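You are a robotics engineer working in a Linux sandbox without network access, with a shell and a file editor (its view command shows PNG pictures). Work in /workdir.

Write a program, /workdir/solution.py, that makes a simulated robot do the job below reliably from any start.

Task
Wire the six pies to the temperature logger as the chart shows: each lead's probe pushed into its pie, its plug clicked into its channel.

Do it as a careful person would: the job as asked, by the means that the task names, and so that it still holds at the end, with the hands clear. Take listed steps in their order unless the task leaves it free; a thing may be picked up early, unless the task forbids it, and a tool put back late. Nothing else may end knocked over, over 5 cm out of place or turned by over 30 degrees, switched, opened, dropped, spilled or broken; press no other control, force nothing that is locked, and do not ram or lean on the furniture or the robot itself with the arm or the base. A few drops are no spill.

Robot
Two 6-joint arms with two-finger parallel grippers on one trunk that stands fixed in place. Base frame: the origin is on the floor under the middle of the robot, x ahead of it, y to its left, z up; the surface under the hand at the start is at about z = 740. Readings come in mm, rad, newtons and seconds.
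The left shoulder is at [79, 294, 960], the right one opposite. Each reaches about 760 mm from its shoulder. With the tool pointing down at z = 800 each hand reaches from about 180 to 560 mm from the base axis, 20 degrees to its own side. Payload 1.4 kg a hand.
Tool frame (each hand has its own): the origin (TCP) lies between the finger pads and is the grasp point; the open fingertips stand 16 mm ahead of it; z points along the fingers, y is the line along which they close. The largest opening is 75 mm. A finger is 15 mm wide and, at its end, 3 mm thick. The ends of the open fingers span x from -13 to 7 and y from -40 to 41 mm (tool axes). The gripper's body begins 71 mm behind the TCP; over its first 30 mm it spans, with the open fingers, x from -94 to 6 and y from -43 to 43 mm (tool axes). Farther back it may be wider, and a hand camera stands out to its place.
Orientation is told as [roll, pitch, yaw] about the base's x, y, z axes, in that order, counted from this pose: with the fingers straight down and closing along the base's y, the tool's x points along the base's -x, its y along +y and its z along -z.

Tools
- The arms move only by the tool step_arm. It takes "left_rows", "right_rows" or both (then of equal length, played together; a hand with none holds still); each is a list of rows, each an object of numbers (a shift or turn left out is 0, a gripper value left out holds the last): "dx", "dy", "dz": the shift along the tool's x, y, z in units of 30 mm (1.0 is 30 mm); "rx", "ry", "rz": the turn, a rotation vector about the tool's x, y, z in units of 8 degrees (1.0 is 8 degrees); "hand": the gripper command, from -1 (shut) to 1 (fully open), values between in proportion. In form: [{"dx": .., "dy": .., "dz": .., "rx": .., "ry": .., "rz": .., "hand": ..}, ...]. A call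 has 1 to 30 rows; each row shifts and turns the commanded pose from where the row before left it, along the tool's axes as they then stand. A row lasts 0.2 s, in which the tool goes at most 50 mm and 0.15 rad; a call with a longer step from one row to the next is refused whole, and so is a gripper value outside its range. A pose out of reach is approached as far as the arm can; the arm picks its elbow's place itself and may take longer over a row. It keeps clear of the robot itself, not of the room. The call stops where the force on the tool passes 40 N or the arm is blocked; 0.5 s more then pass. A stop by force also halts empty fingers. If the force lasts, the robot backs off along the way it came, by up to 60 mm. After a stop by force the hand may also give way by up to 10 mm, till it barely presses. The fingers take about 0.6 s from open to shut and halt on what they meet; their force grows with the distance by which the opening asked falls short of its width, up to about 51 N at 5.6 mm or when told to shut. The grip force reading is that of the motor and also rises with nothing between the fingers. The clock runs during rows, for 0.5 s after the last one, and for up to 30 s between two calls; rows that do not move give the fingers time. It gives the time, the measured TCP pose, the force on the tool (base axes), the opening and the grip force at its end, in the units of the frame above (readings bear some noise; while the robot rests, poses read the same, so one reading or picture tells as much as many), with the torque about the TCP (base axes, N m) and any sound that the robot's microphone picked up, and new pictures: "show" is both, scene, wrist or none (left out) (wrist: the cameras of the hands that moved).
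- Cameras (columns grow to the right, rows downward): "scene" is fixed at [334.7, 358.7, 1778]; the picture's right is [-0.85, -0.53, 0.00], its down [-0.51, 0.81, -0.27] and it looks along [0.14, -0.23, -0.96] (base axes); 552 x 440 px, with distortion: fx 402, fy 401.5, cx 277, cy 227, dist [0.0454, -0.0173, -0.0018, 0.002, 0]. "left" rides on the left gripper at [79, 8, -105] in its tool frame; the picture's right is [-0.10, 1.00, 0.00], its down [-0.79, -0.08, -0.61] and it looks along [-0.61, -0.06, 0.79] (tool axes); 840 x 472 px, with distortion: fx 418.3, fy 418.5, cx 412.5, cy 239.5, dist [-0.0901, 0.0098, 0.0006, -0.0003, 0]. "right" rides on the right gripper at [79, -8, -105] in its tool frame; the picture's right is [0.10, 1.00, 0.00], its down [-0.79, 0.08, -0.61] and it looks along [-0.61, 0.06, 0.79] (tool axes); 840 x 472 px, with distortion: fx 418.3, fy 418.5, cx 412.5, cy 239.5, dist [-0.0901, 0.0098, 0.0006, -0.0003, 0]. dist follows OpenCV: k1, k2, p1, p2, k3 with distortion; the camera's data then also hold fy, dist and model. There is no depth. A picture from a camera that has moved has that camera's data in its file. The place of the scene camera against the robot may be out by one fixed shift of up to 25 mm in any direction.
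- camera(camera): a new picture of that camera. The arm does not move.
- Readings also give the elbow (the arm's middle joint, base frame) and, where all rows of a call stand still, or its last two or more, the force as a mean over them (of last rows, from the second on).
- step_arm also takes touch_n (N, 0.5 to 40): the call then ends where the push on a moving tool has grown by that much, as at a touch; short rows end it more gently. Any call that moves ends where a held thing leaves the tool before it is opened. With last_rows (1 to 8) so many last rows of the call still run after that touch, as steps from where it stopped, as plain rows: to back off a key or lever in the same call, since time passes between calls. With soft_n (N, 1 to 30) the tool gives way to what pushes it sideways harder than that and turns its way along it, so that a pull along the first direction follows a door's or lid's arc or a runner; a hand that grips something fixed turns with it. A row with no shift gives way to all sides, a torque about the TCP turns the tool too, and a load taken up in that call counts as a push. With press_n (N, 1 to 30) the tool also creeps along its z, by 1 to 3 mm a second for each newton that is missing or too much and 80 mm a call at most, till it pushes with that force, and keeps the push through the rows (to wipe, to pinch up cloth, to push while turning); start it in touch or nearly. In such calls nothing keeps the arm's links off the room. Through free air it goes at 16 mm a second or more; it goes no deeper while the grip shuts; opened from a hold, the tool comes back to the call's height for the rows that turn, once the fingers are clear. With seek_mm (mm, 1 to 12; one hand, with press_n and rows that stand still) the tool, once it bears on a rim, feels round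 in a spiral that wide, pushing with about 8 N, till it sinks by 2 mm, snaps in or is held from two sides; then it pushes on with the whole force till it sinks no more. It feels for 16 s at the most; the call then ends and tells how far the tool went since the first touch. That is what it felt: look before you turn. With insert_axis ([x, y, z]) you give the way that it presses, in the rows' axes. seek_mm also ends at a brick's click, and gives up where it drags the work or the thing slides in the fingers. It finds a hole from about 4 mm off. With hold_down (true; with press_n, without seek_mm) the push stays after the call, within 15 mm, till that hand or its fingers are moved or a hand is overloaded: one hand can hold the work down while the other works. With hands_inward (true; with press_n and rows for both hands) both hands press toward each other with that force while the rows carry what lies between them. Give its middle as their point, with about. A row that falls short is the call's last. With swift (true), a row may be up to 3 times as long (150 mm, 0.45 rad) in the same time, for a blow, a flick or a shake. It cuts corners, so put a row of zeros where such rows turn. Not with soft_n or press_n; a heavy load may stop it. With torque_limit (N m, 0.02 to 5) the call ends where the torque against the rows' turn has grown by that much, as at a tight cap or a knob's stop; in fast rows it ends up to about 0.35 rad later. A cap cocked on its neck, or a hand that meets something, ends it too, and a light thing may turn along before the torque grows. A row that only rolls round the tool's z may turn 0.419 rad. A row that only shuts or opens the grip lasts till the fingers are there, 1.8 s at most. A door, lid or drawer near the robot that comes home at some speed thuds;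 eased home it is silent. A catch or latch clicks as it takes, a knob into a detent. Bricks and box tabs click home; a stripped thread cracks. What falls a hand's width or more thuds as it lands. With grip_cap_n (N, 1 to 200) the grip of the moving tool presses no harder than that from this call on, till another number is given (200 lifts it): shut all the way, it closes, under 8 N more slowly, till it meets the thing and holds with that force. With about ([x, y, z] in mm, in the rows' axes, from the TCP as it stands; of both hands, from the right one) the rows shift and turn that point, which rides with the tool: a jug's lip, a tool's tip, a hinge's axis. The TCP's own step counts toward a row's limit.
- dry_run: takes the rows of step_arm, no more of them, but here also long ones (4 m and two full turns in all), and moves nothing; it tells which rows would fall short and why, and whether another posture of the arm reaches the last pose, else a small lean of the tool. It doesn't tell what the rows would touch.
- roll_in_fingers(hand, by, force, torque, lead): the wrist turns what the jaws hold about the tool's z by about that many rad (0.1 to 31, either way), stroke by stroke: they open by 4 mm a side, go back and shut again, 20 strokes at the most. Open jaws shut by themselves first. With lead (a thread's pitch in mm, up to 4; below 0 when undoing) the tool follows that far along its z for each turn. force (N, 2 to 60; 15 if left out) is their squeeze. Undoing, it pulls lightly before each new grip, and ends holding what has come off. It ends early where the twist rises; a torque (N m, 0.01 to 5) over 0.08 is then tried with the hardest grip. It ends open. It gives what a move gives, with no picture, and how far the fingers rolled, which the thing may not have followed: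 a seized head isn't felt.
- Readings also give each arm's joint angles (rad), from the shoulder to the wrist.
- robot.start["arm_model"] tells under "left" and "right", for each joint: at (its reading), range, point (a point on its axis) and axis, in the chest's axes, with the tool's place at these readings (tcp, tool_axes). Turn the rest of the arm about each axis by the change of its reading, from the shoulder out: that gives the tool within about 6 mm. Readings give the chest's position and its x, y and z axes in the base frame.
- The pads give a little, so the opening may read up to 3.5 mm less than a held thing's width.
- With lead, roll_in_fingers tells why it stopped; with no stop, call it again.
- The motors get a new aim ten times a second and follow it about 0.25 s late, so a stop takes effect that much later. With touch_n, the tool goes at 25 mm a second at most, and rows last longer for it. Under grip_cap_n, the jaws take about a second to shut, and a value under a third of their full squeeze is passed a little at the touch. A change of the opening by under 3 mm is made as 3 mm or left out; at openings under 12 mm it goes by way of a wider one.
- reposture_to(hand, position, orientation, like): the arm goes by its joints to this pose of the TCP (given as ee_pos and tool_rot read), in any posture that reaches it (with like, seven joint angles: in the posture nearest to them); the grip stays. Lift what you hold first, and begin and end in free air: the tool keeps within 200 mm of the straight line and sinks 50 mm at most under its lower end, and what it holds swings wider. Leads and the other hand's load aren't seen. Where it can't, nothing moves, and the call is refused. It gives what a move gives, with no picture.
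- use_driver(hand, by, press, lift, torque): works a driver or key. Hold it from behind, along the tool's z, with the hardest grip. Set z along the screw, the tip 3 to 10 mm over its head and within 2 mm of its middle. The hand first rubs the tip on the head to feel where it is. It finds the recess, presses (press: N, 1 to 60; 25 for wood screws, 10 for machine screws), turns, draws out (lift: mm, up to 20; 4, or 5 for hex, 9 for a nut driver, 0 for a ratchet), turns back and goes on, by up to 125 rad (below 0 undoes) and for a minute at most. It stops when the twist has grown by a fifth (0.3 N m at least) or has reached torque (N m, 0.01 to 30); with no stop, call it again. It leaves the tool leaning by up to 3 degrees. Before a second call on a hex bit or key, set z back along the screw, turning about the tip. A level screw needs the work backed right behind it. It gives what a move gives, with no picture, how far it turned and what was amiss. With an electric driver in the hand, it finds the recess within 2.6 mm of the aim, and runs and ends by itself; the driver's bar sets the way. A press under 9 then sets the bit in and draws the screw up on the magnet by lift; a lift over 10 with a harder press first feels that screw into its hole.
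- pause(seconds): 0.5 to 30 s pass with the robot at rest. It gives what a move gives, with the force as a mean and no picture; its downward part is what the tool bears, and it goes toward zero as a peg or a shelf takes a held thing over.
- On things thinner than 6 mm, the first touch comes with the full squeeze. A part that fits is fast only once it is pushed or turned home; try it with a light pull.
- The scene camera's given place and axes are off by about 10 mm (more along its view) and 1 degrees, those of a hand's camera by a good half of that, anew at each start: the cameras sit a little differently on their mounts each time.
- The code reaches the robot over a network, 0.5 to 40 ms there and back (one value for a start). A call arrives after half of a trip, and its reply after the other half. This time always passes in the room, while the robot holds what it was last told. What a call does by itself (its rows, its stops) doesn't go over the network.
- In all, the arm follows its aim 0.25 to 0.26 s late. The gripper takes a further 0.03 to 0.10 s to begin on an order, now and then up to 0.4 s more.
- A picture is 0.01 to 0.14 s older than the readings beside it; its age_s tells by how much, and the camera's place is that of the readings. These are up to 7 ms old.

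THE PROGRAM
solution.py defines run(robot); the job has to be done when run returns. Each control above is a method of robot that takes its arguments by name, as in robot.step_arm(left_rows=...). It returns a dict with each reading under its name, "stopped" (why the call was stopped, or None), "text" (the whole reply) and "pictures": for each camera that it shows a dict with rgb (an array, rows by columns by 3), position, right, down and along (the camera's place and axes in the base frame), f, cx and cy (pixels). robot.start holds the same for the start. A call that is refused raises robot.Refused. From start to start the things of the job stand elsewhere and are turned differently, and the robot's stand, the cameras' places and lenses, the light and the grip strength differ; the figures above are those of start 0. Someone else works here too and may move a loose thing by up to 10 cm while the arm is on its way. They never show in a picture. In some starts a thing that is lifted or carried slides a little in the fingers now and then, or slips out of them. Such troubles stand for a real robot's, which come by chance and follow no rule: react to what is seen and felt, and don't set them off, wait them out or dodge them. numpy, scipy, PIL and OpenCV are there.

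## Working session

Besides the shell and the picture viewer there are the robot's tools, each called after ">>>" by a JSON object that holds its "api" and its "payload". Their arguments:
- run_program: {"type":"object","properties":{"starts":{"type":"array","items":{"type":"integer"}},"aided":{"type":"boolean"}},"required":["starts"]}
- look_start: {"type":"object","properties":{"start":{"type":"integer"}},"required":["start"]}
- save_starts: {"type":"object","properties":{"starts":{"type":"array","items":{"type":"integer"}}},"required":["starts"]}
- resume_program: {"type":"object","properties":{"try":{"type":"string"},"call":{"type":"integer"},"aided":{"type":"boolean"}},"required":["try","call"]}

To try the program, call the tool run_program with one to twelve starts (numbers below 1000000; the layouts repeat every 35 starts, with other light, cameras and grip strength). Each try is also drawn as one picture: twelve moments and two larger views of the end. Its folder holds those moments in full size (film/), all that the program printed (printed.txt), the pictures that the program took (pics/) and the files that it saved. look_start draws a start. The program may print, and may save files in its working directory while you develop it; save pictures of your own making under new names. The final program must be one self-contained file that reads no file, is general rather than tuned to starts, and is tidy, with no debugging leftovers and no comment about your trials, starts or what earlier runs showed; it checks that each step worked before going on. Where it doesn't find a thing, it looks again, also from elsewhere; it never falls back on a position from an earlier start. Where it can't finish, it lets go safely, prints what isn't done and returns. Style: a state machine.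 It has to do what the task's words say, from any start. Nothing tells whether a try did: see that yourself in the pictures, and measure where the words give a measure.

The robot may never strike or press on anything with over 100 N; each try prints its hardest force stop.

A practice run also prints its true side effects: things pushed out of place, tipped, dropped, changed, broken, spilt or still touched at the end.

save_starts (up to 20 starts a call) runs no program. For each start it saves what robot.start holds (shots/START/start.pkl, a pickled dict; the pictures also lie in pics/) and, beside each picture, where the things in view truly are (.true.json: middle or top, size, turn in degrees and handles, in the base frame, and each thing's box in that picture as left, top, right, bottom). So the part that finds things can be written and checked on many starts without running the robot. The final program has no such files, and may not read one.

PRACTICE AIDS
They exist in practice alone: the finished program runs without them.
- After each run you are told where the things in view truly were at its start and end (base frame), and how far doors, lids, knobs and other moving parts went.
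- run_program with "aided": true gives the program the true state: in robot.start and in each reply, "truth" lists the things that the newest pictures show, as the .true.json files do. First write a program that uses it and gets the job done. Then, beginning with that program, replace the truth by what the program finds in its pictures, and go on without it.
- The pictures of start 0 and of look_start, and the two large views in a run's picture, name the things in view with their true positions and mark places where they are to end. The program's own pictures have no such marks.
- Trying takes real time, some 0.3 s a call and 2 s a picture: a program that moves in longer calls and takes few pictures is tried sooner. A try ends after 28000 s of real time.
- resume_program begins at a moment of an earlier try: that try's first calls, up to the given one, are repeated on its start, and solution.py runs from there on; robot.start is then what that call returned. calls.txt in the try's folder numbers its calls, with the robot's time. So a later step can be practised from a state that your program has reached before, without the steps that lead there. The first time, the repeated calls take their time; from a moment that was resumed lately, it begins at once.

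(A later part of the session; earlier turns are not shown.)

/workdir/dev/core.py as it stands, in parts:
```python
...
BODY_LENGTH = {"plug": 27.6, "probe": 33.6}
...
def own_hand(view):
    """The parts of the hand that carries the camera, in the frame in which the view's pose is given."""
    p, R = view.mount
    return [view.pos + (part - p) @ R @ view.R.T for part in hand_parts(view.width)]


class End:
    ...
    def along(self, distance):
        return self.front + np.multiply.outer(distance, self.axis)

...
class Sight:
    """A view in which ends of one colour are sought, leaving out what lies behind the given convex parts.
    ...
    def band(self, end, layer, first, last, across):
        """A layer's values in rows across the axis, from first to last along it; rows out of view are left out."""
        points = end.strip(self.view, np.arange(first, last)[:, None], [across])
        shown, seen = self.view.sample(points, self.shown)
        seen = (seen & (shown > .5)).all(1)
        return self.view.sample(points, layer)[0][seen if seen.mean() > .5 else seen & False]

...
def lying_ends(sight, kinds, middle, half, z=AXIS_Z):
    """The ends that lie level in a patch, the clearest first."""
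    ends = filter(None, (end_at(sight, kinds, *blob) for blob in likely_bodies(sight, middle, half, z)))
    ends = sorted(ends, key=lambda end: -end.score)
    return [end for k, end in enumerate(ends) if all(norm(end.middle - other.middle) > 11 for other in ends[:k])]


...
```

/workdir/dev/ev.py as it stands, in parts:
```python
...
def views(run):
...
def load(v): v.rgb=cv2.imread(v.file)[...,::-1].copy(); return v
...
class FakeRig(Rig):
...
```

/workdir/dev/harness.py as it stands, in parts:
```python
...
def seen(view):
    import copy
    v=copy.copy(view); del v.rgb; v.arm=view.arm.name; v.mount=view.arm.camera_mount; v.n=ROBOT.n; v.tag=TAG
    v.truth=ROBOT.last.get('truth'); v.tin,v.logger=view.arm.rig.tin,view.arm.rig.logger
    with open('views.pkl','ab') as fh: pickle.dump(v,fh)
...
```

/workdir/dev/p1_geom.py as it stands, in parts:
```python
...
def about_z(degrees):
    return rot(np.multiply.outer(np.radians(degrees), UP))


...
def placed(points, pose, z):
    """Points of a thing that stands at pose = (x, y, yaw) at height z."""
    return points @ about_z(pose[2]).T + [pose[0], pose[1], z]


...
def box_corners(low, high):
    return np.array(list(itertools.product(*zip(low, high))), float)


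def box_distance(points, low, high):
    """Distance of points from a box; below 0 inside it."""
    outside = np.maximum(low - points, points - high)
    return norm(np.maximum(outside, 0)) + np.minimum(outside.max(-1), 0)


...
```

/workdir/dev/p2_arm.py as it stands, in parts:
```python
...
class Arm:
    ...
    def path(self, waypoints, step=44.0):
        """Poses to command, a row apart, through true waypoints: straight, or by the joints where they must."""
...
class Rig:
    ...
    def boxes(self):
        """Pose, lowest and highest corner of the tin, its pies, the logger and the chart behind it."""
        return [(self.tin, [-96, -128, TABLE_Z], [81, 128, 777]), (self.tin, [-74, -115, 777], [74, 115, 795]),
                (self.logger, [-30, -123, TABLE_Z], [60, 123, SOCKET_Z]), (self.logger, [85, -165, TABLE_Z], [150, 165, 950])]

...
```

```bash
cd /workdir; cat dev/p8_job.py; cat dev/t48.py
```

```text
# ---------------------------------------------------------------- the job

# The chart: each lead's colour, its pie and its channel.
CHART = {"blue": ("A", 5), "black": ("B", 2), "purple": ("C", 6), "red": ("D", 3), "green": ("E", 1), "white": ("F", 4)}
# The leads that are laid out on either side of the tin, from the tin outward.
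LEADS = {"left": ("green", "blue", "red"), "right": ("black", "white", "purple")}
# The order of the work. The blue lead crosses the most sockets, so it comes last.
ORDER = "black", "white", "purple", "green", "red", "blue"


class Task:
    """One end to be put into its hole."""

    def __init__(self, arm, colour, kind):
        self.arm, self.colour, self.kind = arm, colour, kind
        pie, channel = CHART[colour]
        self.hole = "ABCDEF".index(pie) if kind == "probe" else 5 + channel
        self.partner = None                  # the lead's other end
        self.done = False
        self.failures = 0

    def __str__(self):
        return "the %s %s" % (self.colour, self.kind)


class Job:
    """The state machine. Each state is a method that returns the name of the next one."""

    TRIES = 4
    AFTER_TROUBLE = {"survey": "survey", "release": "retreat", "recover": "retreat", "retreat": "choose",
                     "inspect": "finish", "finish": None}

    def __init__(self, robot):
        self.rig = Rig(robot)
        self.tasks = []
        self.state = "survey"
        self.surveys = 0
        self.task = self.arm = self.end = self.held = self.landing = self.hole = None
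        self.pinned = False                  # whether the lead of the end that is sought runs under the logger
        self.stances = []                    # those tried with the end that is held

    def run(self):
        while self.state:
            H.state(self)  # dev
            try:
                self.state = getattr(self, self.state)()
            except (Trouble, self.rig.robot.Refused) as trouble:
                print("%s: %s" % (self.state, trouble))
                H.log("TROUBLE", trouble)  # dev
                self.state = self.AFTER_TROUBLE.get(self.state, "recover")

    def survey(self):
        rig, self.surveys = self.rig, self.surveys + 1
        if self.surveys > 2:
            return "finish"
        survey(rig)
        across = np.r_[PIE_GRID[:, 1], SOCKET_ROW[:, 1]]
        for colour in ORDER:
            arm = rig.left if colour in LEADS["left"] else rig.right
            probe, plug = Task(arm, colour, "probe"), Task(arm, colour, "plug")
            probe.partner, plug.partner = plug, probe
            # The end whose hole is nearer to the lead's side goes first: it drags the other end least.
            self.tasks += sorted((probe, plug), key=lambda task: -arm.side * across[task.hole])
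        return "choose"

    def choose(self):
        waiting = [task for task in self.tasks if task.hole not in self.rig.standing and task.failures < self.TRIES]
        if not waiting:
            return "inspect"
        self.task = min(waiting, key=lambda task: task.failures // 2)
        if self.arm not in (None, self.task.arm):
            go_home(self.rig, self.arm)
        self.arm, self.held, self.rig.snapped = self.task.arm, None, False
        return "seek"

    def seek(self):
        task, arm = self.task, self.arm
        last = task.partner.hole in self.rig.standing
        out = min(230 + 75 * LEADS[arm.name].index(task.colour), 280 if last else 400)
        hint = np.array([380, self.rig.tin[1] + arm.side * out, AXIS_Z])
        kinds = (task.kind,) if last else (task.kind, task.partner.kind)
        self.end = seek(self.rig, arm, task.colour, kinds, hint)
        self.pinned = self.end.pinned and not last
        return "approach"

    def approach(self):
        self.end, *self.landing = approach(self.rig, self.arm, self.task.colour, self.end)
        return "pick"

    def pick(self):
        self.held = pick(self.rig, self.arm, self.task.colour, self.end, *self.landing, self.pinned)
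        return "swing"

    def swing(self):
        rig, arm, task = self.rig, self.arm, self.task
        swings = plan_swing(rig, arm, self.held, task.hole)
        tether = rig.holes[task.partner.hole] + 42 * UP if task.partner.hole in rig.standing else None
        meet(rig, arm, self.held, tether)
        self.held = pivot(rig, arm, task.colour, self.held, *swings)
        part(rig, arm)
        self.held = in_hand(arm.look(), task.colour, self.held, (6, 3, 1, 0, 1), (4, 2.5, 2, .7, 2), trust=.5)
        self.stances = []
        return "hover"

    def hover(self):
        self.hole, stance = hover(self.rig, self.arm, self.held, self.task.hole, self.stances)
        self.stances.append(stance)
        return "enter"

    def enter(self):
        task, self.rig.snapped = self.task, False
        self.held, entered = enter(self.rig, self.arm, task.colour, self.held, task.hole, self.hole, self.stances[-1])
        if not entered and len(self.stances) == 3:
            raise Trouble("%s does not find its hole" % task)
        return "push" if entered else "hover"

    def push(self):
        for _ in range(3):
            if push_home(self.rig, self.arm, self.held):
                return "release"
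            loosen(self.arm)                 # this lets the end line up with its hole
            self.arm.stay(opening=0, grip_cap_n=FULL_GRIP)
        raise Trouble("%s does not snap in" % self.task)

    def release(self):
        self.task.done, self.held = self.rig.snapped, None
        self.rig.standing.add(self.task.hole)
        withdraw(self.arm)
        rise(self.arm, OVER_LEADS)
        H.draw(self.arm.look(), [], "left", sc=1)  # dev
        return "choose"

    def recover(self):
        """Lay down what the hand holds, or leave it where it is if it is fast in its hole."""
        rig, arm, task = self.rig, self.arm, self.task
        task.failures += 1
        H.draw(arm.look(), [], "trouble", sc=1)  # dev
        arm.relax()
        if abs(rig.other(arm).pose[0][1] - home_pose(rig.other(arm))[0][1]) > 40:
            part(rig, arm)
        if self.held is None or not holding(arm):
            return "retreat"
        arm.stay(opening=0, grip_cap_n=FULL_GRIP)
        entered = norm(self.held.carried(*arm.pose).along(PIN_LENGTH[task.kind] / 2) - rig.holes[task.hole]) < 18
        if entered and (rig.snapped or not draw_out(arm)):
            arm.relax()
            return "release"
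        rise(arm, OVER_ENDS)
        set_down(rig, arm, self.held, self.end.grip)
        return "retreat"

    def retreat(self):
        """Take both hands home, open, and see whether tin and logger are still in their places."""
        rig, arm = self.rig, self.arm
        arm.relax()
        arm.stay(2, opening=max(arm.width, RELEASE_OPENING))
        rise(arm, OVER_LEADS)
        go_home(rig)
        look_over(rig)
        return "choose"

    def inspect(self):
        """See that no end has come out again."""
        go_home(self.rig)
        empty = look_over(self.rig)
        self.rig.standing -= empty
        for task in self.tasks:
            if task.hole in empty:
                task.done, task.failures = False, task.failures + 1
        return "choose" if empty else "finish"

    def finish(self):
        left = [str(task) for task in self.tasks if not task.done] if self.tasks else ["all of the wiring"]
        print("not done: " + ", ".join(left) if left else "all six pies are wired")
        go_home(self.rig)


def run(robot):
    robot = H.wrap(robot)  # dev
    Job(robot).run()
import sys; sys.path.insert(0,'dev')
from ev import *
from multiprocessing import Pool
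H.log=lambda *a:None
def work(run):
    out=[]
    for v in views(run):
        p=v.tag.split('_')
        if p[-1]!='seek' or not v.truth: continue
        T={t['name'].split()[1]:t for t in v.truth if t['name'].split()[0]==p[0] and t['name'].endswith(('plug','probe')) and t['centre'][2]<760}
        if not T: continue
        load(v); rig=FakeRig(v); rig.standing=set()
        furn=[placed(box_corners(lo,hi),pose,0) for pose,lo,hi in rig.boxes()]
        mid=np.mean([t['centre'] for t in T.values()],0)
        es=lying_ends(Sight(v,p[0],furn+own_hand(v)),tuple(T) if len(T)==1 else('plug','probe'),mid,(90,90))
        for e in es:
            k=min(T,key=lambda k:norm(np.array(T[k]['centre'])-e.middle))
            out.append((run,v.n,p[0],k,e.kind==k,bool(e.sure),len(T)==2 and (runs_underneath(rig,e) or True) and e.sure and e.deep>0 and round(e.deep)))
    return out
runs=[d[5:] for d in glob.glob('runs/031_start*')]+['025_start4','027_start35']
R=sum(Pool(6).map(work,runs),[])
import collections
print(collections.Counter((r[4],r[5]) for r in R)); print([r[:4]+r[5:6] for r in R if not r[4]][:12]); print([(r[0][-5:],r[1],r[2][:3],r[3][:2],r[6]) for r in R if r[6]]); print([r[:4] for r in R if not r[4] and r[5]])
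```

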